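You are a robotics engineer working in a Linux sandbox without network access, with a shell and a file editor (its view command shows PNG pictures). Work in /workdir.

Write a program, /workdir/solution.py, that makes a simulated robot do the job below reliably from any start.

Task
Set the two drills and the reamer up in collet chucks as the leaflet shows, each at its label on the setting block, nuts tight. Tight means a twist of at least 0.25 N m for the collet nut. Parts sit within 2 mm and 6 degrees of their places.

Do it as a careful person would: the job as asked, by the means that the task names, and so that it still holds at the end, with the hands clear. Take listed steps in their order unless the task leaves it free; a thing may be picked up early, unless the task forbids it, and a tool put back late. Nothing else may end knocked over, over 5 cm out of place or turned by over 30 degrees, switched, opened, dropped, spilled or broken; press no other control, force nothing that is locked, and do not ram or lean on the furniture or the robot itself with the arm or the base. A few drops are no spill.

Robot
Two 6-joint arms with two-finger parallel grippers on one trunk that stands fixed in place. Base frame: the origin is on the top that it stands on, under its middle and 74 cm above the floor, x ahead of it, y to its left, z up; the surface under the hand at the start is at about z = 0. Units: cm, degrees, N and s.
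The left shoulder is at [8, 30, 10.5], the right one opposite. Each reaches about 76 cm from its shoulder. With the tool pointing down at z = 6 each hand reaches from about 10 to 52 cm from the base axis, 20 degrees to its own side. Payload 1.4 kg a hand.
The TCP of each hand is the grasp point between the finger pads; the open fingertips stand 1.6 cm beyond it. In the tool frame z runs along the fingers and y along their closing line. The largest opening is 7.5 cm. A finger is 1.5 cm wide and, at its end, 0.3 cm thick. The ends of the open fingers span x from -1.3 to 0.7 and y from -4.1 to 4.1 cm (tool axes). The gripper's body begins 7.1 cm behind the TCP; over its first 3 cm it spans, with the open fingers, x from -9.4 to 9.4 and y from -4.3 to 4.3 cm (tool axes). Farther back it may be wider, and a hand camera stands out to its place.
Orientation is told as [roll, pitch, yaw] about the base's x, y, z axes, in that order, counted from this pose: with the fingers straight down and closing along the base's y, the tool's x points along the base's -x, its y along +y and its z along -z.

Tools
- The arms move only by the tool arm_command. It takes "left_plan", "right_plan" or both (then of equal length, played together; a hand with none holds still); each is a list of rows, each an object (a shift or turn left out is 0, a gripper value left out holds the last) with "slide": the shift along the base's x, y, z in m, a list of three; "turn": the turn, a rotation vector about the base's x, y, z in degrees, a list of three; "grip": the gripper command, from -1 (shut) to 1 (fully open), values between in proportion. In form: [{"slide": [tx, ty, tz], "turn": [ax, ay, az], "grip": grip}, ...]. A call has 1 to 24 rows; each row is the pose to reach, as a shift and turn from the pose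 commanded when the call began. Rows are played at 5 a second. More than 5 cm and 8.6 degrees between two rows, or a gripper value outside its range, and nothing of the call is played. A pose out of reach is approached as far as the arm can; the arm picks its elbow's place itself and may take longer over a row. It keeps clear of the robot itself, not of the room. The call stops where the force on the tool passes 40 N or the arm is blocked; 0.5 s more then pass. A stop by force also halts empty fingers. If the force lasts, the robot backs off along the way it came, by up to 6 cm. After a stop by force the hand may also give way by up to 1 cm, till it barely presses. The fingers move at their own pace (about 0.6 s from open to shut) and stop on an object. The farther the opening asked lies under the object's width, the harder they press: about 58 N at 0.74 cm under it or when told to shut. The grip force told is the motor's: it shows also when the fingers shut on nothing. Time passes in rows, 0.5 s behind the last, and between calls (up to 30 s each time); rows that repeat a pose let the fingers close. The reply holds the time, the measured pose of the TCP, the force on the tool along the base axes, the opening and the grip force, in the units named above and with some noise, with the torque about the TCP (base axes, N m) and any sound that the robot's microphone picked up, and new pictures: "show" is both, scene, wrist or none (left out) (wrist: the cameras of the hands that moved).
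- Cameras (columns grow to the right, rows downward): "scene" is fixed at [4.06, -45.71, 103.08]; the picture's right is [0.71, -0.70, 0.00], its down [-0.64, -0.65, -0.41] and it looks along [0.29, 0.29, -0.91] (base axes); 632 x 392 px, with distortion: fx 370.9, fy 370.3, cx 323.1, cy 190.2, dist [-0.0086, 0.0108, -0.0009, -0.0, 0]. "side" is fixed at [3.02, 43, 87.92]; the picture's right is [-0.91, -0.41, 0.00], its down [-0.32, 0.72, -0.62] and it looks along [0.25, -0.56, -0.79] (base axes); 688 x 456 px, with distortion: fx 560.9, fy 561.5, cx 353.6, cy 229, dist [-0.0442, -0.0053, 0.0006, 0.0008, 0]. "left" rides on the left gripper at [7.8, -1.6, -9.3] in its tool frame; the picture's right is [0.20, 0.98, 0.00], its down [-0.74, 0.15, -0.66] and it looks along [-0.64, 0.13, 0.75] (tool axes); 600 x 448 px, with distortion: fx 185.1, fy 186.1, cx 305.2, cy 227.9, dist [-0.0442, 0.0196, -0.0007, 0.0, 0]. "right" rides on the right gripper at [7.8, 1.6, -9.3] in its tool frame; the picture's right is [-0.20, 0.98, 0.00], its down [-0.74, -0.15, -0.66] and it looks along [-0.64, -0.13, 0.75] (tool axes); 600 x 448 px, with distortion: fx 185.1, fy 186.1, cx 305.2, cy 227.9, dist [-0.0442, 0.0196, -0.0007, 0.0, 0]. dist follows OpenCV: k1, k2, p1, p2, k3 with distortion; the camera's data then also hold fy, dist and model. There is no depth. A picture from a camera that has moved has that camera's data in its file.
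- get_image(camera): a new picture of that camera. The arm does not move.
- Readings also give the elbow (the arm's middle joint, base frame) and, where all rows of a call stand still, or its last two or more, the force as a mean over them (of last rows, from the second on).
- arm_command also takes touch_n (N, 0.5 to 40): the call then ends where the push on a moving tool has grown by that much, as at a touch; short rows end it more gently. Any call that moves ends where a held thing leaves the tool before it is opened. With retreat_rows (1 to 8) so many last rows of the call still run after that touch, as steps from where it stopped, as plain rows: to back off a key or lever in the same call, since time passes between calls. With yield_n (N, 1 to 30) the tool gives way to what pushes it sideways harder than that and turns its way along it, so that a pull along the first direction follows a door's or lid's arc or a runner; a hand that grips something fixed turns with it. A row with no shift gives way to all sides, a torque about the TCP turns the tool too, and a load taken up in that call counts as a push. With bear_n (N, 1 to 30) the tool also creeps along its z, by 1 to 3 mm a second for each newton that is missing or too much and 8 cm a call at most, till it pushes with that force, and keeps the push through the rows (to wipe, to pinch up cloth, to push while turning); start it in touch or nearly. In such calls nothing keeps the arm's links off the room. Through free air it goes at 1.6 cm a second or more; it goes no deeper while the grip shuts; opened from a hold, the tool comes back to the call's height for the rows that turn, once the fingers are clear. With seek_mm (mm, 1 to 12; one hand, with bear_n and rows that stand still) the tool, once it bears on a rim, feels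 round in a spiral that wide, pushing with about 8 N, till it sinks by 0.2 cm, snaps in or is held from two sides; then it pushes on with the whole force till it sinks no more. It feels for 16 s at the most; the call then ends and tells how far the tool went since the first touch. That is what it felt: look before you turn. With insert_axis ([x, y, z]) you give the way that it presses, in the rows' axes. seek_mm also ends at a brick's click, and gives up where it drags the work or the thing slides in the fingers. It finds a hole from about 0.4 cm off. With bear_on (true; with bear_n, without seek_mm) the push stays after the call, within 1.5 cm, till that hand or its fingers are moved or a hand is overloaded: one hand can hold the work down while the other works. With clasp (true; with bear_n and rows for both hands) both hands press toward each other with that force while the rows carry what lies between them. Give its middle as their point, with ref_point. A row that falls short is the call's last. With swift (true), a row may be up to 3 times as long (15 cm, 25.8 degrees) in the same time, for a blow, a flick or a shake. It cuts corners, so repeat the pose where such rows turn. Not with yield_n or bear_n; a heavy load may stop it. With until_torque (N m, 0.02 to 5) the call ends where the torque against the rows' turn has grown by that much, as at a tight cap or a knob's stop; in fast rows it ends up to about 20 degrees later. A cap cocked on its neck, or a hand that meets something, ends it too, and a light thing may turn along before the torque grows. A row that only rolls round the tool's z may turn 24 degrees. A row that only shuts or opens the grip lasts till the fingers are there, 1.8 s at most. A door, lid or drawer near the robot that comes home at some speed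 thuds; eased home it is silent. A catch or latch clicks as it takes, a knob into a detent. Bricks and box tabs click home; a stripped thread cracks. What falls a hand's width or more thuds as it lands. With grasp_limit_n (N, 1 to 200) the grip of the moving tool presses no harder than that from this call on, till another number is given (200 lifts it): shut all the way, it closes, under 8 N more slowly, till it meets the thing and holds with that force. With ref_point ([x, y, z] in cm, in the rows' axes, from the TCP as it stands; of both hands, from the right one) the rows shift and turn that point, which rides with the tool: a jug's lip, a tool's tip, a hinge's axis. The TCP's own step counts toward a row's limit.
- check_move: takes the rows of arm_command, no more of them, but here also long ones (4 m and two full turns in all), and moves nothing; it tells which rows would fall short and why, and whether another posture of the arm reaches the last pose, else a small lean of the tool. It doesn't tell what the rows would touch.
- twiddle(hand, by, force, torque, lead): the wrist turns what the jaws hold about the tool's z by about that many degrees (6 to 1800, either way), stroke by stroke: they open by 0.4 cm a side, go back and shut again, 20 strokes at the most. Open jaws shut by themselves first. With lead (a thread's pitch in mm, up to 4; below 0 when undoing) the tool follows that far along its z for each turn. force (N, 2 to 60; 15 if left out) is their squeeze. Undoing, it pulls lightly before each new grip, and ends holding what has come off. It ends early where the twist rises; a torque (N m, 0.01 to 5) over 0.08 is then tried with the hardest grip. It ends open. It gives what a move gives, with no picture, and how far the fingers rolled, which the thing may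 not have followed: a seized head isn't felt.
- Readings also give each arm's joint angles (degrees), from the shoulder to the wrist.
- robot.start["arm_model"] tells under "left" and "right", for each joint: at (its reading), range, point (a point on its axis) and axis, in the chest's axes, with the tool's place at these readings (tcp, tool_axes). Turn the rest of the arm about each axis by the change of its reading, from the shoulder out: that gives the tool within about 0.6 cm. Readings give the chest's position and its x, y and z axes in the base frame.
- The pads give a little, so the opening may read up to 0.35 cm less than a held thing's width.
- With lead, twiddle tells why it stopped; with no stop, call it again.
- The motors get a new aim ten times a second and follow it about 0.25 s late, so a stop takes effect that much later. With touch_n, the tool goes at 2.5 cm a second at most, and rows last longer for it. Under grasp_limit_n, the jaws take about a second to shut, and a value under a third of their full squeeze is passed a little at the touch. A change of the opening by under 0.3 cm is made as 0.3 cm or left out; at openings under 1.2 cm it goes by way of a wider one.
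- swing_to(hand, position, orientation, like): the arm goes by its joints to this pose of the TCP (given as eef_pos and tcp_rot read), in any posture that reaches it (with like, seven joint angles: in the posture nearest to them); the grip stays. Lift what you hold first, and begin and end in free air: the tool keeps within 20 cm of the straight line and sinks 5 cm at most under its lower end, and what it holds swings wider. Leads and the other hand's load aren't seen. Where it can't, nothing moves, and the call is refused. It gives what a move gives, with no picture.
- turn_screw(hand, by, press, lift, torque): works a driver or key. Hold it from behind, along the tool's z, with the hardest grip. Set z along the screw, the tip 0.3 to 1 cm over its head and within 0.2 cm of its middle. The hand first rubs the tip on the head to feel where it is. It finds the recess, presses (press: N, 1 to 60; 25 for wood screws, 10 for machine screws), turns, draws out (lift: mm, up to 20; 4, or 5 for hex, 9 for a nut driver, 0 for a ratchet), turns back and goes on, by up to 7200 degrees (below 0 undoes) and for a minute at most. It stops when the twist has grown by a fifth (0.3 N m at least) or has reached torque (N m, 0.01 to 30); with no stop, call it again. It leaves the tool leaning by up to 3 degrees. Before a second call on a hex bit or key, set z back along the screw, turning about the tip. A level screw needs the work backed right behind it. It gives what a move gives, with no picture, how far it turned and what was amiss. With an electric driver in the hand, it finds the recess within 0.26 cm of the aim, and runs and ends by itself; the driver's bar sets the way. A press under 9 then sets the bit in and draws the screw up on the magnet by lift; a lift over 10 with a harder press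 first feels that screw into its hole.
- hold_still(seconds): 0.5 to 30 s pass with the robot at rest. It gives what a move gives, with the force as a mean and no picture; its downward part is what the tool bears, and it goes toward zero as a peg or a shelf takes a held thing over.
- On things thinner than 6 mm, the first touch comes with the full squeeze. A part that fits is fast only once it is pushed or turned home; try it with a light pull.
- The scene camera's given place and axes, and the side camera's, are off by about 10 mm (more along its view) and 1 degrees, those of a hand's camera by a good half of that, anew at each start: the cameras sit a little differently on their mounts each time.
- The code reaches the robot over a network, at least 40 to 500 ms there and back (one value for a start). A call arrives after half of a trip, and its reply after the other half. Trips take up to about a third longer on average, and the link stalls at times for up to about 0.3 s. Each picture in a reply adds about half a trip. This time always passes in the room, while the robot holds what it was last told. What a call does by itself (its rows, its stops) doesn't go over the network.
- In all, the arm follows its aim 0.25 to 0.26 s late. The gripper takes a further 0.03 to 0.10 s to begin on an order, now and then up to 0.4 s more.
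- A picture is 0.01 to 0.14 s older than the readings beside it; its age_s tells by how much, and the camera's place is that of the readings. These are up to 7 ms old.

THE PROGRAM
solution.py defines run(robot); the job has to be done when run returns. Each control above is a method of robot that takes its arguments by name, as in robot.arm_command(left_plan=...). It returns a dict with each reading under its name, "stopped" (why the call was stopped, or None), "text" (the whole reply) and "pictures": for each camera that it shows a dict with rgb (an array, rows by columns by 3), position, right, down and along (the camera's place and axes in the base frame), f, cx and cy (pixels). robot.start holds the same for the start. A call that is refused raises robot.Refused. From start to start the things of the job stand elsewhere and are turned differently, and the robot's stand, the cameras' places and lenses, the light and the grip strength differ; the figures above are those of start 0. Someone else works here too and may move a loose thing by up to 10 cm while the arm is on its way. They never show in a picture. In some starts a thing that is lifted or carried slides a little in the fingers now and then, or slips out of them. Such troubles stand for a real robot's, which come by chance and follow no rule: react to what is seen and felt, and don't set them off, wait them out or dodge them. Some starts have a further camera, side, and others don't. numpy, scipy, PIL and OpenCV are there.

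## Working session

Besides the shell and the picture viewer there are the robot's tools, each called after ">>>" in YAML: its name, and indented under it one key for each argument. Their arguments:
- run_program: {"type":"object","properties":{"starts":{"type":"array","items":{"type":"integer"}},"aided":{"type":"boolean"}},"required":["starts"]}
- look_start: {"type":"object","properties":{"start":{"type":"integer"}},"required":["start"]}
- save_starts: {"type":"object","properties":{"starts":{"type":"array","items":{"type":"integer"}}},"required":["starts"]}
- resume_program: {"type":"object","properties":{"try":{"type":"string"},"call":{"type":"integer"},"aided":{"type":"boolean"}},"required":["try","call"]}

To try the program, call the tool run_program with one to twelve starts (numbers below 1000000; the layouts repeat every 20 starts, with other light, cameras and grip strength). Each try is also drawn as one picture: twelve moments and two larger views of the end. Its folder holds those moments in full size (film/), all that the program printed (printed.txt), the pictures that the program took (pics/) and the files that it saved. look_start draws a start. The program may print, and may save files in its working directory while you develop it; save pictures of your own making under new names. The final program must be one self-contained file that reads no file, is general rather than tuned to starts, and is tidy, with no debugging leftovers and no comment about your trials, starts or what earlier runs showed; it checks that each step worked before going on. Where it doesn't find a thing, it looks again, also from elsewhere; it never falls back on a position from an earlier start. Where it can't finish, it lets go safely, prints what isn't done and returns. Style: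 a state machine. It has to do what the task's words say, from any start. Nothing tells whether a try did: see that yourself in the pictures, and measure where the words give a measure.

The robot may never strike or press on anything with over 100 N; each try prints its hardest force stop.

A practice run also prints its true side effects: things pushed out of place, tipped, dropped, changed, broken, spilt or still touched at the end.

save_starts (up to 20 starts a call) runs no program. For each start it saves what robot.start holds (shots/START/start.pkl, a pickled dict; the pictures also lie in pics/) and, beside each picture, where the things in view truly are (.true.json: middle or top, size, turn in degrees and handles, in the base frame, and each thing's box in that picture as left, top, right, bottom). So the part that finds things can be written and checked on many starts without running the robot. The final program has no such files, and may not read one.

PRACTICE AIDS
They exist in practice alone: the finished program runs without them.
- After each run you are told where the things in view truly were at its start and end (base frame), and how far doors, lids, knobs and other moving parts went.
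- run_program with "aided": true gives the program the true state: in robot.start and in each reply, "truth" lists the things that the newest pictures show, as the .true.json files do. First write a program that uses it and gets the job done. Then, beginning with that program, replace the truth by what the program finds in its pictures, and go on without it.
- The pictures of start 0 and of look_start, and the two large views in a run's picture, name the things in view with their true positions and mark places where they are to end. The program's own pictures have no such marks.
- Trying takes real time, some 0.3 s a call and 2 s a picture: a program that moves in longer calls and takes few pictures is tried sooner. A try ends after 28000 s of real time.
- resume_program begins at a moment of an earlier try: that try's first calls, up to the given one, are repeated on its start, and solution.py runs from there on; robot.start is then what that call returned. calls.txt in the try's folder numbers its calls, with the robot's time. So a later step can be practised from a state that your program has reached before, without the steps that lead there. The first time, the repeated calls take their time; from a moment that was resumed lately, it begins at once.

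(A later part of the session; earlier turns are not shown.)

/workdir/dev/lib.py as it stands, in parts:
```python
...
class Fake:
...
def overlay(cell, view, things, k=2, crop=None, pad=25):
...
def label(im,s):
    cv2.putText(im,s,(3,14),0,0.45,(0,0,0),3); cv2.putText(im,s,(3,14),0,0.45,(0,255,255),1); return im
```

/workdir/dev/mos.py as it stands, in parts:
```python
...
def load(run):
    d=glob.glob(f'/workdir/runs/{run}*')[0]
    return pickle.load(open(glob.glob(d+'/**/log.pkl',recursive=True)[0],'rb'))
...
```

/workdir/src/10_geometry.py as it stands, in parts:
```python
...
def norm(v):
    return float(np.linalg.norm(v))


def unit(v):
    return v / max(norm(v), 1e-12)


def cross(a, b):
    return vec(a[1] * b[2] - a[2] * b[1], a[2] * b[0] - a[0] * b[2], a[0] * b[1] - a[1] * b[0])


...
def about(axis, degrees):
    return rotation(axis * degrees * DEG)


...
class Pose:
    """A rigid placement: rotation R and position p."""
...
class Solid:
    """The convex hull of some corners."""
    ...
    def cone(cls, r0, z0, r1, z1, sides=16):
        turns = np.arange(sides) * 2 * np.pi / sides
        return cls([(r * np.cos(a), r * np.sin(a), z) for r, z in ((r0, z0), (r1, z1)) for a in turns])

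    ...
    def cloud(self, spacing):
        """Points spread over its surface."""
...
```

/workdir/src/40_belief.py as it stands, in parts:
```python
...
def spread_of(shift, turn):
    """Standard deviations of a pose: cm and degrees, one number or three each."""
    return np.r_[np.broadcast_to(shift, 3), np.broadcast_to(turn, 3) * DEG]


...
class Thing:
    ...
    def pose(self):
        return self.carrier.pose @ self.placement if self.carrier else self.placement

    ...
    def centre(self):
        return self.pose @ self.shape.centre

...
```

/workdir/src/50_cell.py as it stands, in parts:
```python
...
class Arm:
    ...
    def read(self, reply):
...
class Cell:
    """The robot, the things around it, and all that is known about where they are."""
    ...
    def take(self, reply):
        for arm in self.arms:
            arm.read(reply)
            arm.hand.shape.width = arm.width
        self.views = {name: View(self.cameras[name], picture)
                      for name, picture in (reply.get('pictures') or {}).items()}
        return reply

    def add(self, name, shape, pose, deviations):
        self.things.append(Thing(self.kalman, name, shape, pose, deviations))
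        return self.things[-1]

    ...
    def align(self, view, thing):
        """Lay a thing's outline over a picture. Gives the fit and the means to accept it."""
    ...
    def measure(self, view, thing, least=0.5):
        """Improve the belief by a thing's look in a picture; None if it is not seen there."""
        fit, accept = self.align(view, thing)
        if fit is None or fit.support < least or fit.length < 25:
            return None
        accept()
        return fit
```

View /workdir/v/o.png

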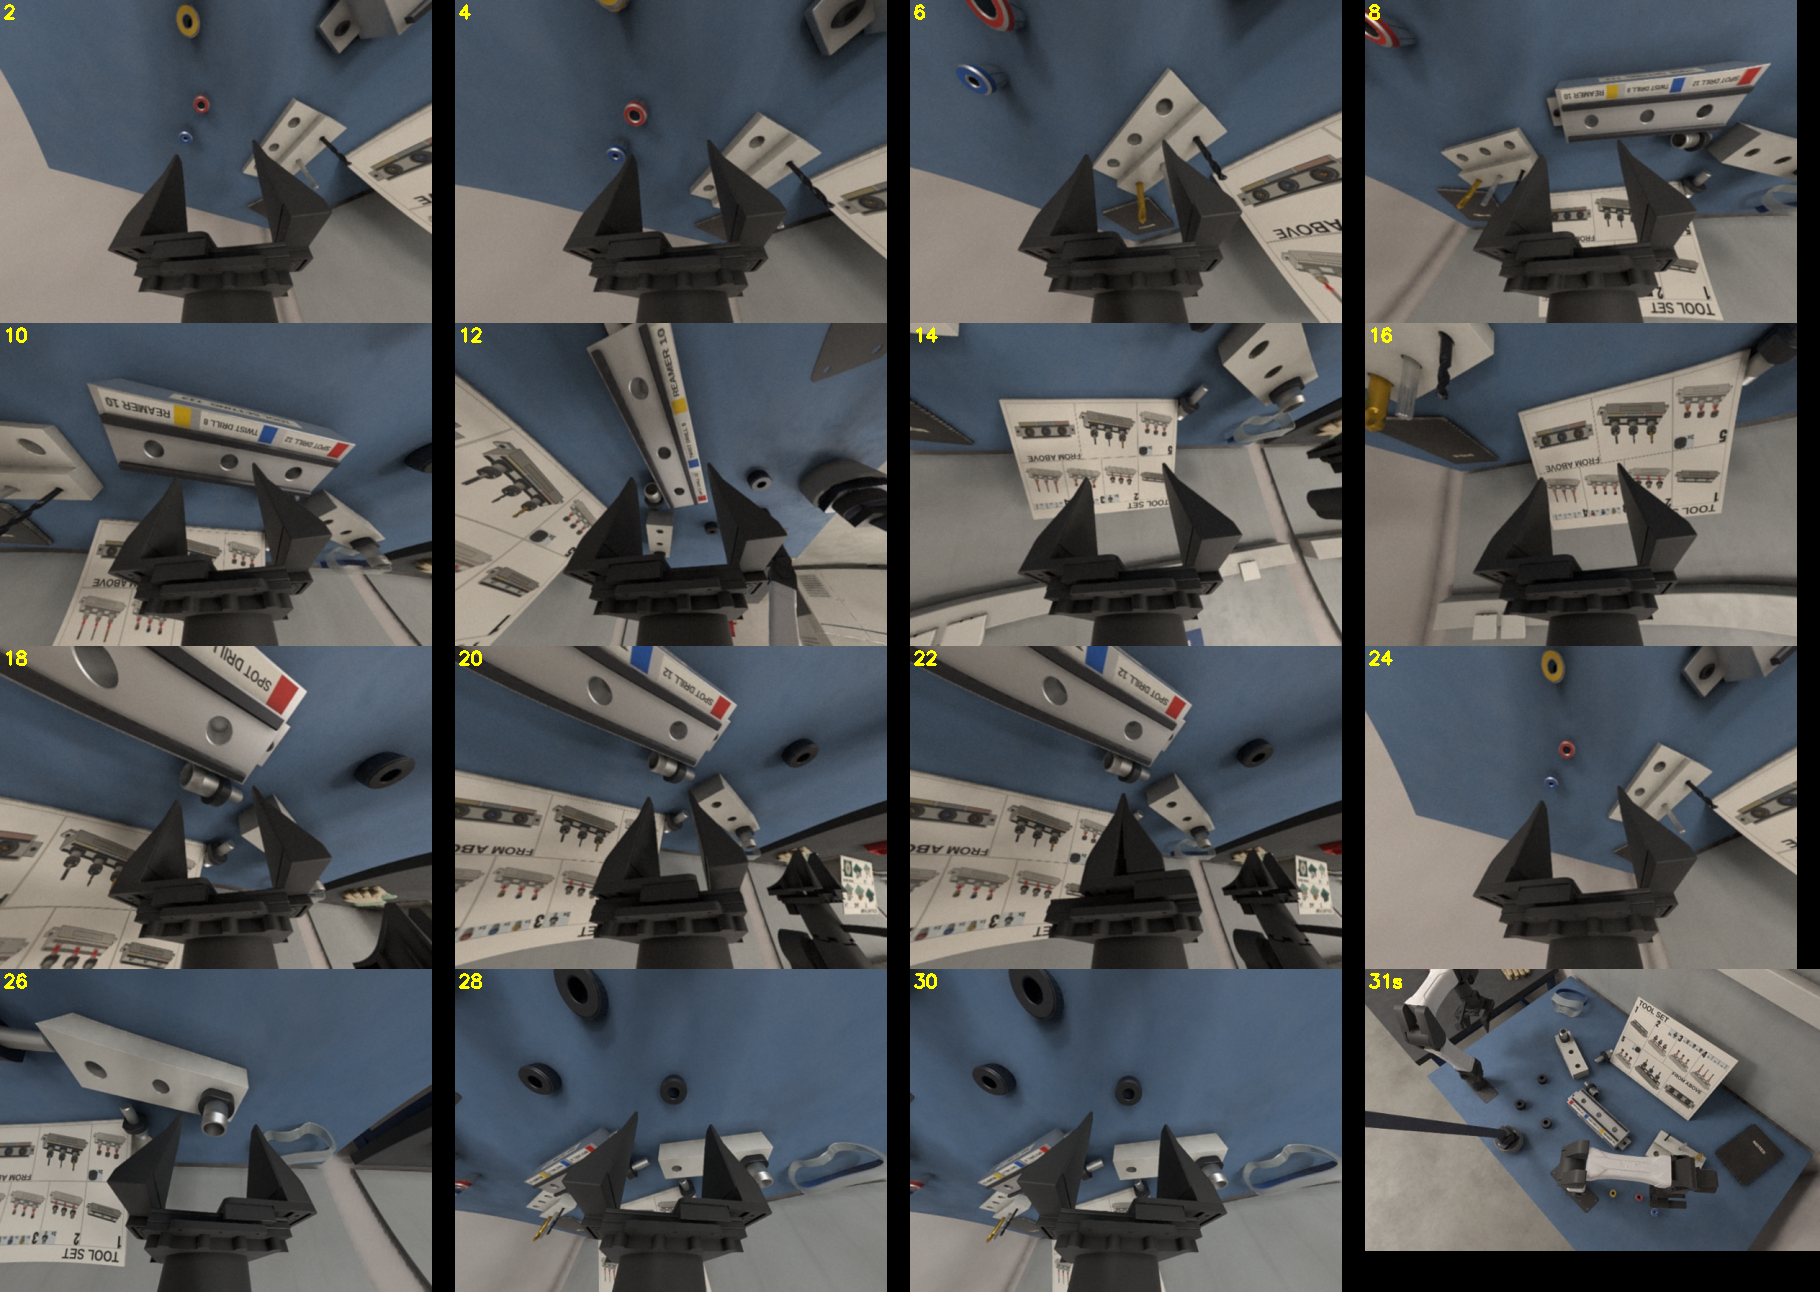

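```bash
cd /workdir && python3 - <<'E'
import json,glob
names=set()
for n in range(20):
    T={}
    for f in glob.glob(f'shots/{n}/pics/*.true.json'):
        for t in json.load(open(f))['things']: T[(t['name'],tuple(t['centre']))]=t; names.add(t['name'])
    s=lambda t:'(%.0f,%.0f,%.1f y%d t%d)'%(*t['centre'],t['yaw'],t['tilt'])
    print(n,'C',*[s(t) for k,t in T.items() if k[0]=='collet chuck'],'CS',*[s(t) for k,t in T.items() if k[0]=='chuck stand'],'DS',*[s(t) for k,t in T.items() if k[0]=='drill stand'],*[k[0]+s(t)+str(t['size']) for k,t in T.items() if 'leaf' in k[0] or 'card' in k[0]])
    print('   N',*['(%.0f,%.0f)'%k[1][:2] for k in T if k[0]=='collet nut'],'K',*['(%.0f,%.0f,%.1f)'%k[1] for k in T if k[0].endswith('collet')])
print(names)
E
```

```text
0 C (46,19,5.1 y-111 t0) (52,0,2.4 y78 t90) (38,-7,2.4 y38 t70) CS (43,11,2.3 y-111 t0) DS (40,-49,1.7 y-80 t0)
   N (12,9) (27,12) (15,-5) K (19,-49,1.8) (19,-56,1.8) (14,-42,1.8)
1 C (45,31,4.5 y89 t0) (50,14,4.5 y-115 t0) (39,4,5.1 y-90 t0) CS (39,12,2.3 y-90 t0) DS (42,-44,1.7 y-71 t0)
   N (20,21) (27,14) (23,6) K (27,-45,1.8) (18,-56,1.8) (24,-36,1.8)
2 C (32,14,4.5 y-1 t0) (24,4,5.1 y-39 t0) (37,8,4.5 y-135 t0) CS (24,4,2.3 y-39 t0) DS (65,-25,1.7 y-32 t0) leaflet(65,4,13.3 y-46 t0)[42.0, 19.3, 26.5]
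   N (10,14) (17,-14) (21,-5) K (56,-52,1.8) (58,-40,1.8) (52,-46,1.8)
3 C (32,19,4.5 y149 t0) (25,3,2.1 y-96 t90) (47,-11,4.5 y88 t0) CS (38,0,2.3 y-91 t0) DS (40,-58,1.7 y-106 t0) leaflet(62,-23,13.3 y-89 t0)[42.0, 19.3, 26.5]
   N (20,9) (11,0) (16,-14) K (20,-56,1.8) (15,-60,1.8) (27,-43,1.8)
4 C (45,25,4.5 y87 t0) (40,6,5.1 y-95 t0) (40,-1,5.1 y-95 t0) CS (40,6,2.3 y-95 t0) DS (34,-47,1.7 y-90 t0) leaflet(61,-26,13.3 y-89 t0)[42.0, 19.3, 26.5]
   N (31,17) (22,18) (26,4) K (12,-48,1.8) (29,-60,1.8) (24,-38,1.8)
5 C (51,11,4.5 y167 t0) (22,5,2.1 y85 t90) (41,-17,4.5 y34 t0) CS (34,10,2.3 y-94 t0) DS (33,-47,1.7 y-108 t0) leaflet(59,-30,13.3 y-83 t0)[42.0, 19.3, 26.5]
   N (17,20) (16,9) (15,-1) K (30,-46,2.2) (13,-56,1.8) (16,-33,1.8)
6 C (36,6,4.5 y62 t0) (47,4,5.1 y-92 t0) (46,-4,5.1 y-92 t0) CS (47,4,2.3 y-92 t0) DS (41,-51,1.7 y-113 t0) leaflet(65,-31,13.3 y-91 t0)[42.0, 19.3, 26.5]
   N (16,20) (15,-4) (30,-9) K (28,-60,1.8) (20,-63,1.8) (20,-32,1.8)
7 C (39,20,4.5 y-51 t0) (33,7,2.4 y-116 t90) (40,-7,5.1 y-113 t0) CS (43,0,2.3 y-113 t0) DS (40,-50,1.7 y-79 t0) leaflet(62,-36,13.3 y-94 t0)[42.0, 19.3, 26.5]
   N (24,11) (16,0) (28,-6) K (18,-56,1.8) (39,-65,1.8) (26,-42,1.8)
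8 C (59,16,4.5 y19 t0) (37,12,5.1 y-95 t0) (40,-7,4.5 y49 t0) CS (37,12,2.3 y-95 t0) DS (41,-43,1.7 y-99 t0)
   N (25,25) (18,2) (18,-9) K (31,-46,1.8) (40,-60,1.8) (27,-35,1.8)
9 C (26,30,4.5 y116 t0) (26,14,4.5 y173 t0) (40,-5,5.1 y-75 t0) CS (38,3,2.3 y-75 t0) DS (33,-51,1.7 y-92 t0) leaflet(61,-28,13.3 y-90 t0)[42.0, 19.3, 26.5]
   N (17,18) (21,-6) (27,-3) K (21,-54,1.8) (22,-48,1.8) (26,-42,1.8)
10 C (48,15,4.5 y-59 t0) (39,12,5.1 y-90 t0) (41,-6,4.5 y50 t0) CS (39,12,2.3 y-90 t0) DS (37,-46,1.7 y-104 t0) leaflet(62,-20,13.3 y-94 t0)[42.0, 19.3, 26.5]
   N (15,24) (24,4) (21,-4) K (31,-44,1.8) (26,-48,1.8) (23,-40,1.8)
11 C (42,20,5.1 y-86 t0) (26,6,4.5 y25 t0) (42,-11,4.5 y145 t0) CS (43,13,2.3 y-86 t0) DS (38,-43,1.7 y-75 t0) leaflet(63,-18,13.3 y-84 t0)[42.0, 19.3, 26.5]
   N (30,14) (13,2) (21,-12) K (20,-52,1.8) (21,-57,1.8) (18,-41,1.8)
12 C (44,26,4.5 y-89 t0) (54,12,4.5 y126 t0) (44,-11,4.5 y-173 t0) CS (39,12,2.3 y-90 t0) DS (39,-41,1.7 y-52 t0) leaflet(62,-26,13.3 y-95 t0)[42.0, 19.3, 26.5]
   N (23,24) (19,13) (21,-4) K (25,-51,1.8) (30,-58,1.8) (19,-42,1.8)
13 C (54,11,2.1 y90 t90) (36,6,5.0 y-96 t5) (40,-4,5.1 y-96 t0) CS (40,4,2.3 y-96 t0) DS (38,-46,1.7 y-112 t0)
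   N (20,24) (27,22) (22,10) K (36,-45,2.2) (25,-50,1.8) (19,-47,1.8)
14 C (28,42,4.5 y-114 t0) (40,25,5.1 y-113 t1) (40,8,5.1 y-106 t0) CS (42,15,2.3 y-106 t0) DS (37,-34,1.7 y-72 t0) leaflet(65,-16,13.3 y-88 t0)[42.0, 19.3, 26.5]
   N (22,34) (26,21) (7,8) K (31,-37,1.8) (24,-38,1.8) (23,-27,1.8)
15 C (27,31,4.5 y26 t0) (52,9,2.4 y76 t90) (38,-1,5.0 y22 t3) CS (42,11,2.3 y-102 t0) DS (41,-45,1.7 y-81 t0) leaflet(66,-11,13.3 y-93 t0)[42.0, 19.3, 26.5]
   N (19,24) (16,4) (19,-6) K (20,-44,1.8) (27,-54,1.8) (20,-34,1.8)
16 C (37,40,4.5 y177 t0) (50,21,4.5 y-163 t0) (45,8,4.5 y-180 t0) CS (39,22,2.3 y-90 t0) DS (42,-34,1.7 y-79 t0) leaflet(63,-17,13.3 y-94 t0)[42.0, 19.3, 26.5]
   N (29,30) (18,15) (16,6) K (23,-35,1.8) (23,-44,1.8) (21,-25,1.8)
17 C (46,18,4.5 y122 t0) (47,9,4.5 y-90 t0) (41,-5,4.5 y176 t0) CS (34,12,2.3 y-90 t0) DS (33,-50,1.7 y-101 t0) leaflet(56,-19,13.3 y-87 t0)[42.0, 19.3, 26.5]
   N (23,23) (14,4) (10,-6) K (25,-48,1.1) (16,-62,1.8) (22,-38,1.8)
18 C (52,17,4.5 y-114 t0) (38,15,5.1 y-92 t0) (42,4,5.0 y-126 t3) CS (38,15,2.3 y-92 t0) DS (41,-44,1.7 y-62 t0) leaflet(64,-19,13.3 y-84 t0)[42.0, 19.3, 26.5]
   N (28,24) (18,11) (18,-12) K (12,-50,1.8) (29,-58,1.8) (16,-27,1.8)
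19 C (39,22,4.5 y21 t0) (40,1,5.1 y-67 t0) (43,-6,5.1 y-67 t0) CS (40,1,2.3 y-67 t0) DS (44,-46,1.7 y-82 t0) leaflet(65,-26,13.3 y-95 t0)[42.0, 19.3, 26.5]
   N (17,25) (26,15) (17,-8) K (40,-46,2.2) (16,-46,1.8) (19,-30,1.8)
{'small collet', 'chuck stand', 'reamer', 'collet nut', 'leaflet', 'collet chuck', 'drill stand', 'spot drill', 'medium collet', 'twist drill', 'large collet', 'notebook', 'safety goggles'}
```

```bash
cd /workdir && cat > src/20_shapes.py <<'E'
# ---------------------------------------------------------------- what things look like
# An outline is a list of rows: a point, the direction of the edge there (the inside lies
# to its left), and how the colour changes outward (zeros: in any way).
# A skin is a list of rows: a point, the way it faces, and the tint expected there.

ANY = (0, 0, 0)
BRIGHTENS = (0.58, 0.58, 0.58)
DARKENS = (-0.58, -0.58, -0.58)
CLEAR, SOLID, DARK, LIGHT, RED, BLUE, YELLOW = range(7)
FADES = {RED: (-0.5, 0.6, 0.6), BLUE: (0.8, 0.5, -0.3), YELLOW: (-0.45, -0.1, 0.89)}


def line(a, b, count, change=ANY, trim=0.08):
    a, b = np.array(a, float), np.array(b, float)
    shares = np.linspace(trim, 1 - trim, count)[:, None]
    return np.hstack([a + (b - a) * shares, np.tile(np.r_[unit(b - a), change], (count, 1))])


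def ring(radius, z, count, change=ANY, centre=(0, 0), span=(0, 360)):
    a = (span[0] + (span[1] - span[0]) * (np.arange(count) + 0.5) / count) * DEG
    return np.c_[centre[0] + radius * np.cos(a), centre[1] + radius * np.sin(a), z + 0 * a,
                 -np.sin(a), np.cos(a), 0 * a, np.tile(change, (count, 1))]


def polygon(corners, spacing, change=ANY, trim=0.08):
    corners = np.array(corners, float)
    return np.vstack([line(a, b, int(norm(b - a) / spacing) + 2, change, trim)
                      for a, b in zip(corners, np.roll(corners, -1, 0))])


def rectangle(xs, ys, z, spacing, change=ANY, trim=0.08):
    corners = [(xs[0], ys[0], z), (xs[1], ys[0], z), (xs[1], ys[1], z), (xs[0], ys[1], z)]
    return polygon(corners, spacing, change, trim)


def flanks(eye, r0, z0, r1, z1, count, change=ANY):
    """The two sides of a cone's silhouette."""
    cosine = (r0 + (r1 - r0) / (z1 - z0) * (eye[2] - z0)) / max(np.hypot(eye[0], eye[1]), 1e-6)
    if abs(cosine) > 0.95:
        return np.zeros((0, 9))
    sides = []
    for sign in (1, -1):
        a = np.arctan2(eye[1], eye[0]) + sign * np.arccos(cosine)
        ends = [(r * np.cos(a), r * np.sin(a), z) for r, z in ((r0, z0), (r1, z1))]
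        sides.append(line(*ends[::sign], count, change, 0.12))
    return np.vstack(sides)


def face(rows, tint, facing=Z):
    """Skin at the points of an outline, all facing one way."""
    return np.c_[rows[:, :3], np.tile(np.r_[facing, tint], (len(rows), 1))]


def wall(rows, tint, rise=0):
    """Skin at the points of a level outline, facing outward and so many degrees upward."""
    facing = np.cross(rows[:, 3:6], Z) * np.cos(rise * DEG) + Z * np.sin(rise * DEG)
    return np.c_[rows[:, :3], facing, np.full(len(rows), tint)]


class Shape:
    """Solids, skin, fixed edges, round flanks and rims; z is the axis, the origin at the bottom."""

    def __init__(self, solids, skin, edges, cones=(), rims=()):
        self.solids, self.cones = solids, cones
        self.skin, self.edges = np.vstack(skin), np.vstack(edges)
        self.rims = np.vstack(rims) if rims else np.zeros((0, 9))
        self.corners = np.vstack([solid.corners for solid in solids])
        self.centre = (self.corners.min(0) + self.corners.max(0)) / 2
        self.reach = np.linalg.norm(self.corners - self.centre, axis=1).max()
        self.height = self.corners[:, 2].max()
        self.cloud = np.vstack([solid.cloud(0.6 if self.reach < 20 else 1.5) for solid in solids])

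    def outline(self, eye):
        """Rims count only where they are silhouette: the side faces one way, the end the other."""
        outward = np.cross(self.rims[:, 3:6], Z)
        sight = eye - self.rims[:, :3]
        upward = np.where(self.rims[:, 2] > self.rims[:, 2].mean(), 1, -1) if len(self.rims) else 1
        end_seen = sight[:, 2] * upward > 0
        rims = self.rims[((outward * sight).sum(1) > 0) != end_seen].copy()
        rims[eye[2] < rims[:, 2], 3:6] *= -1
        return np.vstack([self.edges, rims] + [flanks(eye, *cone) for cone in self.cones])


SOCKET_PITCH, BLOCK_TOP = 8.5, 4.8
COLOURS = (RED, BLUE, YELLOW)
SHANK, CHUCK_LENGTH, COLLET_LENGTH, TOOL_LENGTH, NUT_HEIGHT = 4.0, 9.0, 3.5, 10.5, 2.5


class BlockShape(Shape):
    RAILS, RAIL_TOP = ((-2.92, -2.22), (2.22, 2.92)), 5.6

    def __init__(self):
        xs, ys, z = (-13, 13), (-4.95, 3.35), BLOCK_TOP
        solids = [Solid.box(xs, ys, (0, z)), Solid.box((-16.2, 16.2), (-2.6, 1.6), (0, 1.2))]
        solids += [Solid.box((-12.8, 12.8), rail, (z, self.RAIL_TOP)) for rail in self.RAILS]
        skin = [face(line((-12, y, self.RAIL_TOP), (12, y, self.RAIL_TOP), 5), DARK) for y in (-2.55, 2.55)]
        skin += [face(line((-12, 0, z), (12, 0, z), 6, trim=0), LIGHT), wall(rectangle((-14, 14), (-6, 4.4), z, 5), CLEAR, 45)]
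        edges = [rectangle(xs, ys, z, 1.0)]
        for k, colour in enumerate(COLOURS):
            x, y = (k - 1) * SOCKET_PITCH - 3.02, -3.94
            skin.append(face(ring(0.3, z, 8, centre=(x, y)), colour))
            edges.append(ring(1.02, z, 14, centre=((k - 1) * SOCKET_PITCH, 0)))
            edges.append(rectangle((x - 0.75, x + 0.75), (y - 0.82, y + 0.82), z, 0.6, FADES[colour], 0.2))
        super().__init__(solids, skin, edges)

    def outline(self, eye):
        rails = []
        for front, back in self.RAILS:
            low = BLOCK_TOP if eye[1] < front else self.RAIL_TOP
            high = BLOCK_TOP if eye[1] > back else self.RAIL_TOP
            rails += [line((-12.8, front, low), (12.8, front, low), 22, BRIGHTENS, 0.03),
                      line((12.8, back, high), (-12.8, back, high), 22, BRIGHTENS, 0.03)]
        return np.vstack([self.edges] + rails)


def chuck_shape():
    half = np.arcsin(2.1 / 2.5) / DEG
    x, top = 2.5 * np.cos(half * DEG), 5.5
    arcs = ((-half, half), (180 - half, 180 + half))
    rim = [(2.5 * np.cos(a * DEG), 2.5 * np.sin(a * DEG)) for arc in arcs for a in np.linspace(*arc, 7)]
    solids = [Solid.cone(0.9, 0, 0.9, SHANK), Solid([(*xy, z) for xy in rim for z in (SHANK, top)]),
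              Solid.cone(1.6, top, 1.56, CHUCK_LENGTH)]
    skin = [wall(ring(0.8, z, 6), SOLID) for z in (0.6, 2)] + [wall(ring(1.5, z, 8), SOLID) for z in (6.5, 8.3)]
    skin += [wall(ring(2.0, 4.8, 24), DARK, 20), face(ring(1.35, 9, 8), LIGHT), face(ring(0.7, 9, 4), SOLID)]
    skin += [wall(ring(*where, 10), CLEAR, rise) for *where, rise in
             ((1.5, 1.2, 0), (1.0, -0.5, -60), (3.0, 4.8, 0), (2.2, 7.7, 0), (1.8, 9.5, 45))]
    rims = [ring(2.5, z, 11, BRIGHTENS, span=arc) for z in (SHANK, top) for arc in arcs]
    rims += [line((s * x, s * 2.1, z), (-s * x, s * 2.1, z), 5, BRIGHTENS) for z in (SHANK, top) for s in (1, -1)]
    edges = [ring(0.88, 0, 12), ring(1.55, CHUCK_LENGTH, 22), ring(1.24, CHUCK_LENGTH, 18), ring(1.6, top, 16)]
    return Shape(solids, skin, edges, [(0.9, 0, 0.9, SHANK, 7), (1.6, top, 1.57, CHUCK_LENGTH, 7)], rims)


def collet_shape(bore, colour):
    solids = [Solid.cone(0.87, 0, 1.27, 3.1), Solid.cone(1.28, 3.1, 1.13, COLLET_LENGTH)]
    skin = [wall(ring((bore + 1.2) / 2, 3.45, 16), colour, 70), wall(ring(1.2, 3.0, 8), colour),
            wall(ring(0.95, 1.5, 8), SOLID), wall(ring(1.6, 1.5, 10), CLEAR), wall(ring(1.6, 3.8, 12), CLEAR, 45)]
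    edges = [ring(1.13, COLLET_LENGTH, 18), ring(bore + 0.11, COLLET_LENGTH, 12), ring(1.28, 3.13, 18),
             ring(0.87, 0, 10)]
    return Shape(solids, skin, edges, [(0.87, 0, 1.27, 3.1, 5)])


def tool_shape(radius, tint):
    skin = [wall(ring(radius / 2, z, 6), tint) for z in np.arange(4, 10.0)]
    return Shape([Solid.cone(radius, 0, radius, TOOL_LENGTH, 8)], skin, [ring(radius, 0, 8)],
                 [(radius, 0, radius, 5.5, 12), (radius, 5.5, radius, 10, 8)])


def nut_shape():
    skin = [face(ring(1.5, 2.4, 14), DARK), face(ring(0.9, 2.4, 6), DARK), wall(ring(1.9, 1.2, 14), DARK),
            wall(ring(2.5, 2.7, 14), CLEAR, 45), wall(ring(2.5, -0.2, 14), CLEAR, -45), wall(ring(2.6, 1.2, 14), CLEAR)]
    return Shape([Solid.cone(2.03, 0, 2.03, NUT_HEIGHT - 0.15)], skin, [ring(0.84, NUT_HEIGHT, 14)],
                 [(2.02, 0, 2.02, 2.35, 5, BRIGHTENS)], [ring(2.02, 0, 30, BRIGHTENS), ring(2.02, 2.35, 30)])


def box_halo(xs, ys, top):
    xs, ys = np.add(xs, (-0.8, 0.8)), np.add(ys, (-0.8, 0.8))
    return np.vstack([wall(rectangle(xs, ys, top + 0.5, 3), CLEAR, 45), wall(rectangle(xs, ys, -0.3, 3), CLEAR, -45)])


CHUCK_HOLES = [vec(x, 0, 0.6) for x in (-7.74, 0, 7.74)]
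COLLET_HOLES = [vec(x, -3, 0.45) for x in (-6.2, 0, 6.2)]
TOOL_HOLES = [vec(x, 3, 0.4) for x in (-6.2, 0, 6.2)]


def chuck_stand_shape():
    xs, ys, top = (-11, 11), (-3.5, 3.5), 4.6
    skin = [face(rectangle((-10.2, 10.2), (-2.7, 2.7), top, 2), LIGHT), box_halo(xs, ys, top),
            wall(rectangle(xs, ys, 1, 4), SOLID)]
    edges = [rectangle(xs, ys, top, 1.0), rectangle(xs, ys, 0, 1.5)]
    edges += [ring(1.06, top, 12, BRIGHTENS, hole) for hole in CHUCK_HOLES]
    return Shape([Solid.box(xs, ys, (0, top))], skin, edges)


def tool_stand_shape():
    xs, high, low = (-9.5, 9.5), 3.4, 1.53
    skin = [face(rectangle((-8.7, 8.7), (0.8, 4.7), high, 2.5), LIGHT), face(rectangle((-8.7, 8.7), (-4.8, -1.2), low, 2.5), LIGHT),
            box_halo(xs, (-5.5, 5.5), 2.5)]
    edges = [rectangle(xs, (0, 5.5), high, 1.2), rectangle(xs, (-5.5, 0), low, 1.2)]
    edges += [ring(1.08, low, 12, BRIGHTENS, hole) for hole in COLLET_HOLES]
    return Shape([Solid.box(xs, (0, 5.5), (0, high)), Solid.box(xs, (-5.5, 5.5), (0, low))], skin, edges)


def leaflet_shape():
    sheet = np.array([(-21, -9.65, 0), (21, -9.65, 0), (21, 3.6, 26.5), (-21, 3.6, 26.5)])
    inner = sheet.mean(0) + (sheet - sheet.mean(0)) * 0.92
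    skin = [face(polygon(inner, 4), LIGHT, unit(vec(0, -2, 1))), wall(line((-21, -11, 0), (21, -11, 0), 14), CLEAR, -45)]
    skin += [wall(line((x, -9 if x > 0 else -5, 1), (x, -5 if x > 0 else -9, 1), 4), CLEAR) for x in (-22.3, 22.3)]
    return Shape([Solid([*sheet, (-21, 9.65, 0), (21, 9.65, 0)])], skin, [polygon(sheet, 1.5)])


BLOCK, CHUCK, NUT = BlockShape(), chuck_shape(), nut_shape()
CHUCK_STAND, TOOL_STAND, LEAFLET = chuck_stand_shape(), tool_stand_shape(), leaflet_shape()
TOOL_RADII = (0.6, 0.4, 0.5)
COLLETS = [collet_shape(radius, colour) for radius, colour in zip(TOOL_RADII, COLOURS)]
TOOLS = [tool_shape(radius, tint) for radius, tint in zip(TOOL_RADII, (YELLOW, DARK, LIGHT))]


class HandShape:
    """The gripper in the tool frame; the left one mirrors the right."""
    # Finger (-1 or 1), the ends of a silhouette edge, points on it, least opening that shows it.
    EDGES = ((-1, (0.77, -2.0, -4.64), (0.77, -0.68, -1.47), 10, 0),
             (-1, (0.75, -0.54, -0.72), (0.76, -0.21, 1.08), 5, 0),
             (-1, (0.63, -2.29, -6.51), (0.65, -2.27, -5.1), 5, 0),
             (-1, (-1.15, -0.01, 0.71), (-4.85, -0.23, -3.4), 10, 3),
             (-1, (0.61, -0.07, 1.42), (0.5, -0.05, 1.48), 2, 3),
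             (1, (0.74, 0.19, 1.08), (0.73, 0.52, -0.73), 5, 0),
             (1, (0.75, 0.67, -1.48), (0.77, 2.39, -5.66), 12, 0),
             (1, (-6.05, 0.22, -4.68), (-1.1, -0.1, 0.71), 10, 6),
             (1, (0.6, -0.05, 1.42), (0.7, 0.1, 1.35), 2, 3),
             (1, (0.0, 2.29, -6.27), (-3.0, 2.32, -6.25), 6, 6))
    TIP = Solid([(0.75, 0, 1.55), (0.75, 0.2, 1.55), (-0.4, 0, 1.55), (-0.4, 0.2, 1.55),
                 (0.75, 0, -1.1), (0.75, 0.6, -1.1), (-2.8, 0, -1.1), (-2.8, 0.6, -1.1)])
    ROOT = Solid([(0.75, 0, -1.1), (0.75, 0.6, -1.1), (-2.8, 0, -1.1), (-2.8, 0.6, -1.1),
                  (0.75, 2.4, -5.3), (-6.6, 2.4, -5.3), (-6.6, 0, -5.3),
                  (0.75, 0, -7.2), (0.75, 2.4, -7.2), (-8, 0, -7.2), (-8, 2.4, -7.2)])
    BODY = (Solid.box((-9.5, 0.8), (-4.4, 4.4), (-10.2, -6.3)), Solid.box((-7.5, -1.3), (-3.1, 3.1), (-20, -10)))

    def __init__(self, side):
        self.mirror = vec(1, -side, 1)
        self.width = 7.5
        self.centre = vec(0, 0, -2)

    def outline(self, eye):
        rows = []
        for finger, a, b, count, least in self.EDGES:
            if self.width >= least:
                ends = (np.array([b, a]) + finger * self.width / 2 * Y) * self.mirror
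                rows.append(line(*ends[::int(self.mirror[1])], count, BRIGHTENS, 0))
        return np.vstack(rows)

    @staticmethod
    def folded(points, width):
        """Tool-frame points as seen from the nearer finger."""
        return np.c_[points[:, 0], np.abs(points[:, 1]) - width / 2, points[:, 2]]

    def hides(self, eye, points, grow):
        hidden = np.any([solid.hides(eye, points, grow) for solid in self.BODY], 0)
        for finger in (1, -1):
            flip, shift = vec(1, finger, 1), self.width / 2 * Y
            for solid in (self.TIP, self.ROOT):
                hidden |= solid.hides(eye * flip - shift, points * flip - shift, grow)
        return hidden


E
cat >> dev/lib.py <<'E'
SHAPES={'collet chuck':CHUCK,'collet nut':NUT,'large collet':COLLETS[0],'small collet':COLLETS[1],'medium collet':COLLETS[2],'spot drill':TOOLS[0],'twist drill':TOOLS[1],'reamer':TOOLS[2],'chuck stand':CHUCK_STAND,'drill stand':TOOL_STAND,'leaflet':LEAFLET}
def truth_of(log):
    T={}
    for n,k,o in log:
        for t in o.get('truth',[]): T[(t['name'],tuple(t['centre']))]=t
    return list(T.values())
def true_pose(t):
    s=SHAPES[t['name']]
    return Pose(np.array(t['centre'])-Z*(s.height/2 if s is not NUT else 1.3), about(Z,t['yaw']))
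E
cat > dev/a1.py <<'E'
from lib import *
run=sys.argv[1]; L=load(run); ref=pickle.load(open('t6.pkl','rb'))[run]
cell=Cell(Fake(L[0][2]))
b=[x for x in ref[1] if x[0]=='block'][0]
cell.add('block',BLOCK,Pose(b[1],b[2]),spread_of((.1,.1,.01),(.01,.01,.5)))
for t in truth_of(L):
    if t['name'] in SHAPES and t['tilt']<2: cell.add(t['name'],SHAPES[t['name']],true_pose(t),spread_of((.04,.04,.03),(.05,.05,.4)))
ims=[]
for i,(n,k,o) in enumerate(L):
    cell.take(o)
    for c,v in cell.views.items():
        t0=time.time(); out=[]
        arm={'left':cell.left,'right':cell.right}.get(c)
        for t in ([arm.hand] if arm else [])+cell.things:
            if arm and norm(t.centre-v.camera.pose.p)>55: continue
            f,acc=cell.align(v,t)
            if f is None or f.length<25: continue
            ok=f.support>.5
            if ok: acc()
            out.append('%s %.2f/%.0f%s'%(t.name[-6:].strip(),f.support,f.offset@f.offset,'' if ok else '!'))
        r=[x for x in ref[0] if x[0]==(i,c)]
        if i%4==0 or i<3: print(i,c,'%.1fs'%(time.time()-t0),(v.camera.pose.p-r[0][5]) if r else '',*out)
        if i in(1,9,17,27,51) or (i==0 and c=='right'): ims.append(label(overlay(cell,v,cell.things+([arm.hand] if arm else []),1),f'{i}{c}'))
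for a in cell.arms: print(a.linkage.errors[:18])
sheet(ims,3,'/workdir/v/o.png')
E
cd dev && time python3 a1.py 004_start8
```

```text
0 scene 0.1s  block 0.83/3 chuck 0.72/0 chuck 0.70/1 chuck 0.71/0 collet 0.56/0 et nut 0.83/0 et nut 0.63/0 et nut 0.67/0 stand 0.87/1 stand 0.89/1 eaflet 0.71/17
0 right 0.1s [ 0.26  0.74 -0.34] hand 0.86/8 block 0.84/3 collet 0.63/2 drill 0.61/1 chuck 0.56/0 collet 0.51/1 reamer 0.62/0 stand 0.84/11 eaflet 0.82/39
0 left 0.1s [-0.01 -0.07  0.02] hand 0.82/2 chuck 0.62/1 stand 0.85/15 eaflet 0.57/11
0 side 0.2s  block 0.42/0! chuck 0.48/0! chuck 0.64/0 collet 0.50/1! chuck 0.15/0! collet 0.52/0 et nut 0.74/1 et nut 0.74/1 et nut 0.79/0 stand 0.94/1 stand 0.83/1 eaflet 0.33/6!
1 right 0.1s [-0.68 -0.05 -0.24] hand 0.85/1 block 0.79/2 chuck 0.33/4! drill 0.56/1 chuck 0.46/2! collet 0.54/0 reamer 0.60/0 et nut 0.34/3! stand 0.87/2 stand 0.75/2 eaflet 0.56/17
2 right 0.1s [0.18 0.14 0.14] hand 0.83/1 block 0.76/1 collet 0.55/1 chuck 0.55/0 chuck 0.45/1! collet 0.47/0! et nut 0.68/1 et nut 0.78/0 et nut 0.60/1 stand 0.85/0 stand 0.75/1 eaflet 0.62/1
4 right 0.0s [-0.13  0.57 -0.99] hand 0.80/0 block 0.72/1 collet 0.57/1 drill 0.74/0 collet 0.48/0! drill 0.54/0 collet 0.44/1! reamer 0.58/0 stand 0.90/0
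8 right 0.1s [-0.12  0.3   0.15] hand 0.71/1 block 0.67/2 collet 0.57/1 chuck 0.55/1 collet 0.53/0 chuck 0.47/1! collet 0.48/2! et nut 0.61/0 stand 0.87/1 stand 0.79/0 eaflet 0.58/5
12 right 0.1s [-0.09 -0.15 -0.26] hand 0.89/0 block 0.62/1 collet 0.49/0! drill 0.65/0 drill 0.54/0 chuck 0.44/8! collet 0.42/0! reamer 0.66/0 stand 0.83/1 eaflet 0.34/10!
16 right 0.1s [-0.83  0.21 -0.51] hand 0.60/1 block 0.79/0 collet 0.51/0 drill 0.66/0 chuck 0.52/0 collet 0.53/0 chuck 0.47/0! collet 0.50/0 reamer 0.68/0 et nut 0.70/0 et nut 0.61/0 stand 0.85/1 stand 0.77/1 eaflet 0.61/1
20 right 0.0s [-0.75  0.62 -0.82] hand 0.77/0 block 0.71/2 drill 0.54/2 drill 0.46/0! collet 0.47/0! reamer 0.67/0 et nut 0.68/1 stand 0.86/1 eaflet 0.49/4!
24 right 0.1s [-1.57 -0.11 -1.03] hand 0.75/1 block 0.76/1 drill 0.45/0! chuck 0.51/0 et nut 0.68/2 et nut 0.56/1 stand 0.78/1 eaflet 0.73/29
28 left 0.0s [-0.03  0.05 -0.03] hand 0.59/3 block 0.59/1 chuck 0.56/0 chuck 0.63/3 chuck 0.49/8! stand 0.85/3 eaflet 0.64/1
32 left 0.0s [-0.07 -0.02 -0.01] hand 0.81/0 block 0.73/0 chuck 0.53/1 chuck 0.57/3 chuck 0.50/0 et nut 0.62/4 et nut 0.71/0 et nut 0.70/0 stand 0.78/1
36 left 0.1s [ 0.   -0.01  0.06] hand 0.58/1 block 0.68/3 chuck 0.50/2 chuck 0.59/1 chuck 0.46/1! et nut 0.27/0! stand 0.82/0
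40 left 0.1s [-0.02 -0.04  0.  ] hand 0.87/0 chuck 0.57/0 chuck 0.73/5 chuck 0.48/10! et nut 0.54/2 et nut 0.44/1! stand 0.89/5 eaflet 0.73/1
44 left 0.1s [0.03 0.02 0.05] hand 0.56/1 block 0.63/0 chuck 0.39/0! chuck 0.59/0 chuck 0.49/0! et nut 0.63/1 et nut 0.67/2 et nut 0.57/0 stand 0.71/0
48 left 0.0s [ 0.03 -0.13  0.06] hand 0.89/0 block 0.77/1 chuck 0.52/14 chuck 0.40/2! et nut 0.71/1 et nut 0.70/0 stand 0.81/5 eaflet 0.51/11Traceback (most recent call last):
  File "/workdir/dev/a1.py", line 10, in <module>
    cell.take(o)
    ~~~~~~~~~^^^
  File "/workdir/src/50_cell.py", line 56, in take
    arm.read(reply)
    ~~~~~~~~^^^^^^^
  File "/workdir/src/50_cell.py", line 30, in read
    roll, pitch, yaw = reply[self.name + '_tcp_rot']
                       ~~~~~^^^^^^^^^^^^^^^^^^^^^^^^
KeyError: 'left_tcp_rot'

real	0m6.351s
user	0m6.312s
sys	0m0.201s
```

View /workdir/v/o.png

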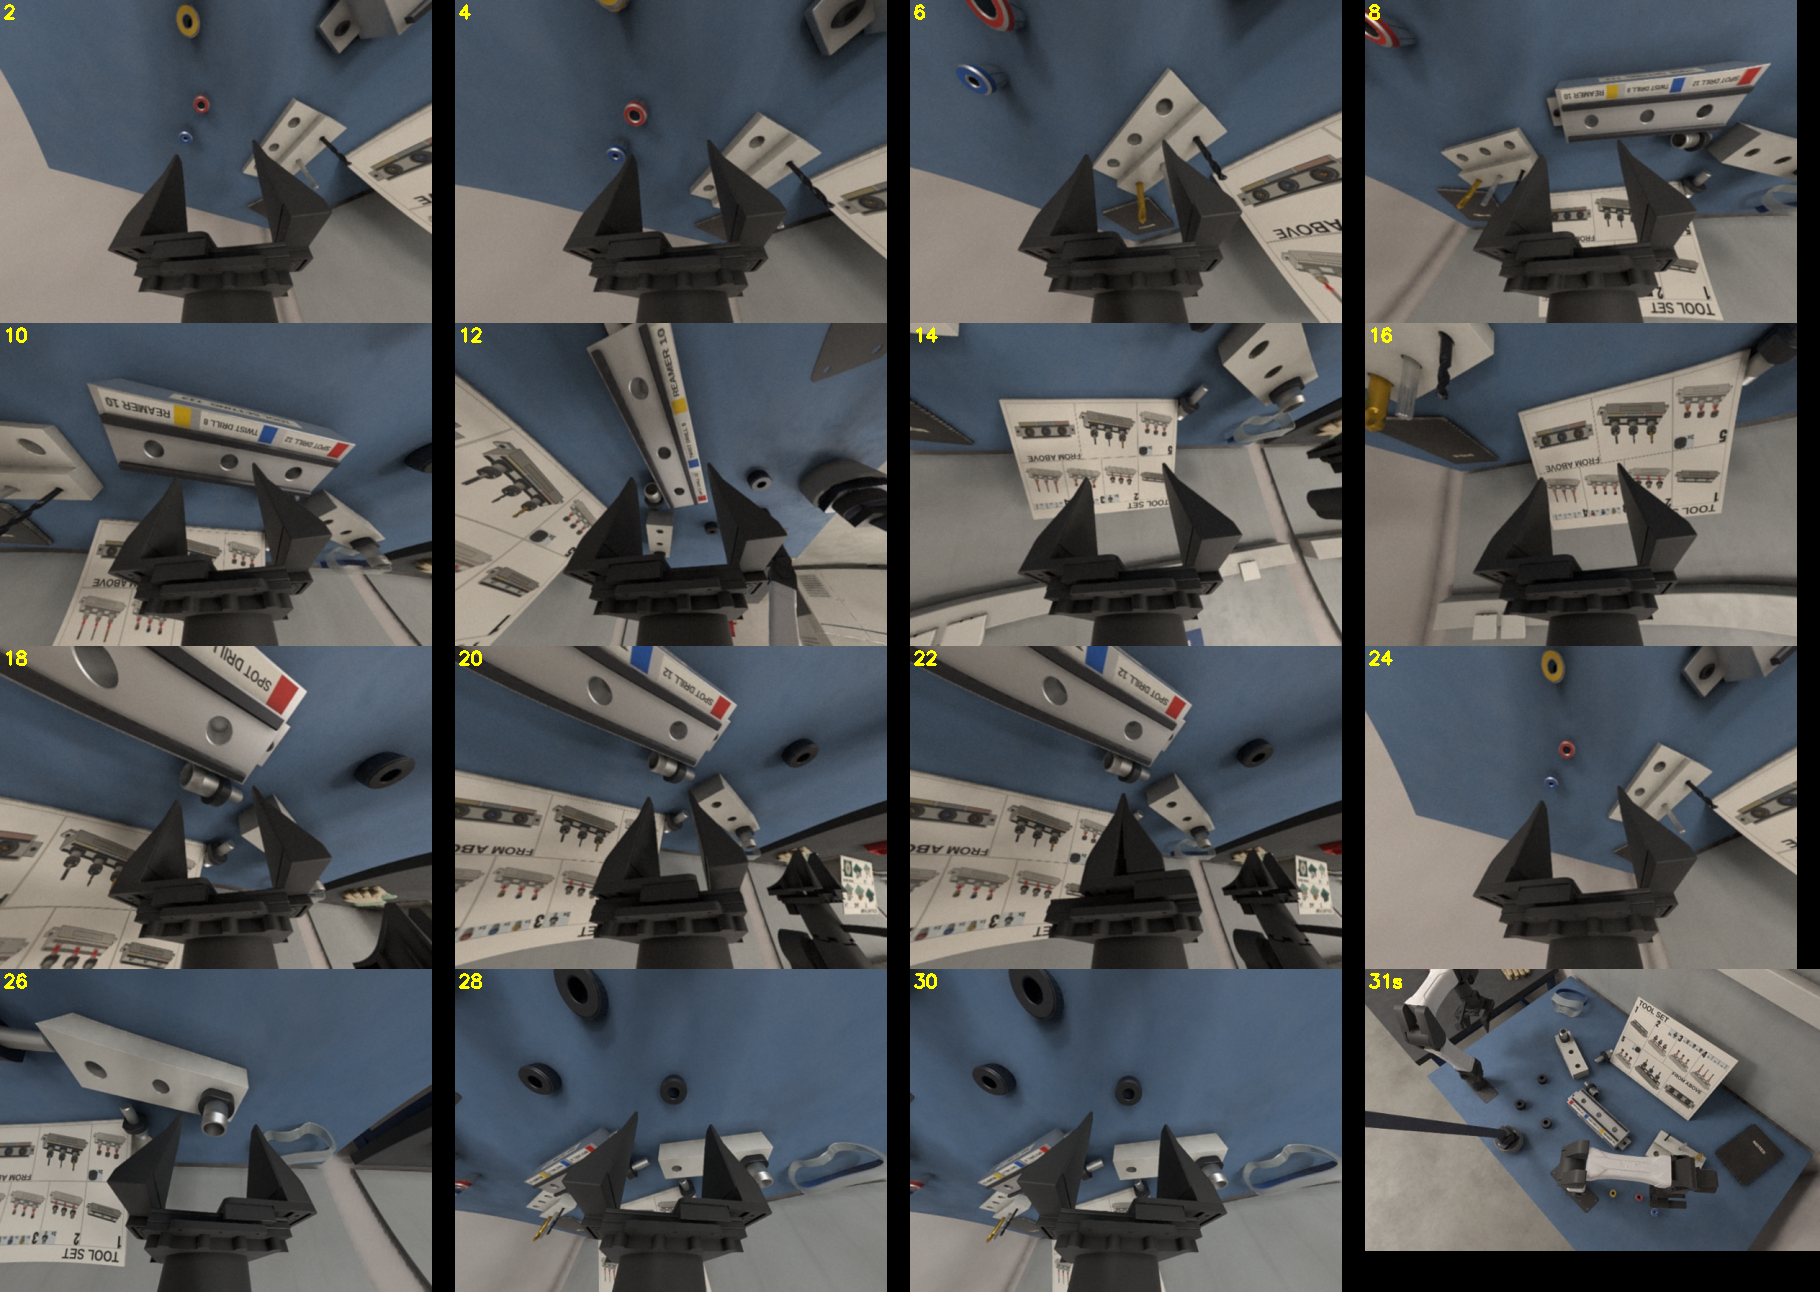

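```bash
cd /workdir && python3 - <<'E'
p='/workdir/src/50_cell.py'
s=open(p).read()
s=s.replace("""        for arm in self.arms:
            arm.read(reply)
            arm.hand.shape.width = arm.width
""","""        for arm in self.arms:
            if arm.name + '_eef_pos' in reply:
                arm.read(reply)
                arm.hand.shape.width = arm.width
""")
open(p,'w').write(s)
E
cat > dev/a2.py <<'E'
from lib import *
want=sys.argv[1]; ims=[]
for run in sys.argv[2:]:
  L=load(run); ref=pickle.load(open('t6.pkl','rb'))[run]
  cell=Cell(Fake(L[0][2]))
  b=[x for x in ref[1] if x[0]=='block'][0]
  cell.add('block',BLOCK,Pose(b[1],b[2]),spread_of((.1,.1,.01),(.01,.01,.5)))
  for t in truth_of(L):
    if t['name'] in SHAPES and t['tilt']<2 and t['name']!='leaflet': cell.add(t['name'],SHAPES[t['name']],true_pose(t),spread_of((.04,.04,.03),(.05,.05,.4)))
  for i,(n,k,o) in enumerate(L):
    cell.take(o)
    for c,v in cell.views.items():
        arm={'left':cell.left,'right':cell.right}.get(c)
        for t in ([arm.hand] if arm else [])+sorted(cell.things,key=lambda t:-t.shape.reach):
            if arm and norm(t.centre-v.camera.pose.p)>55: continue
            f=cell.measure(v,t,.4)
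            if f and t.name.endswith(want) and arm: ims.append((f.length,label(overlay(cell,v,[t],300,t,8),f'{run[9:]} {i}{c[0]} {f.support:.2f}')))
ims.sort(key=lambda x:-x[0])
sheet([i for _,i in ims[:18]],6,'/workdir/v/o.png')
E
cd dev && time python3 a2.py chuck 004_start8 004_start1 004_start10
```

```text
real	0m16.299s
user	0m16.194s
sys	0m0.336s
```

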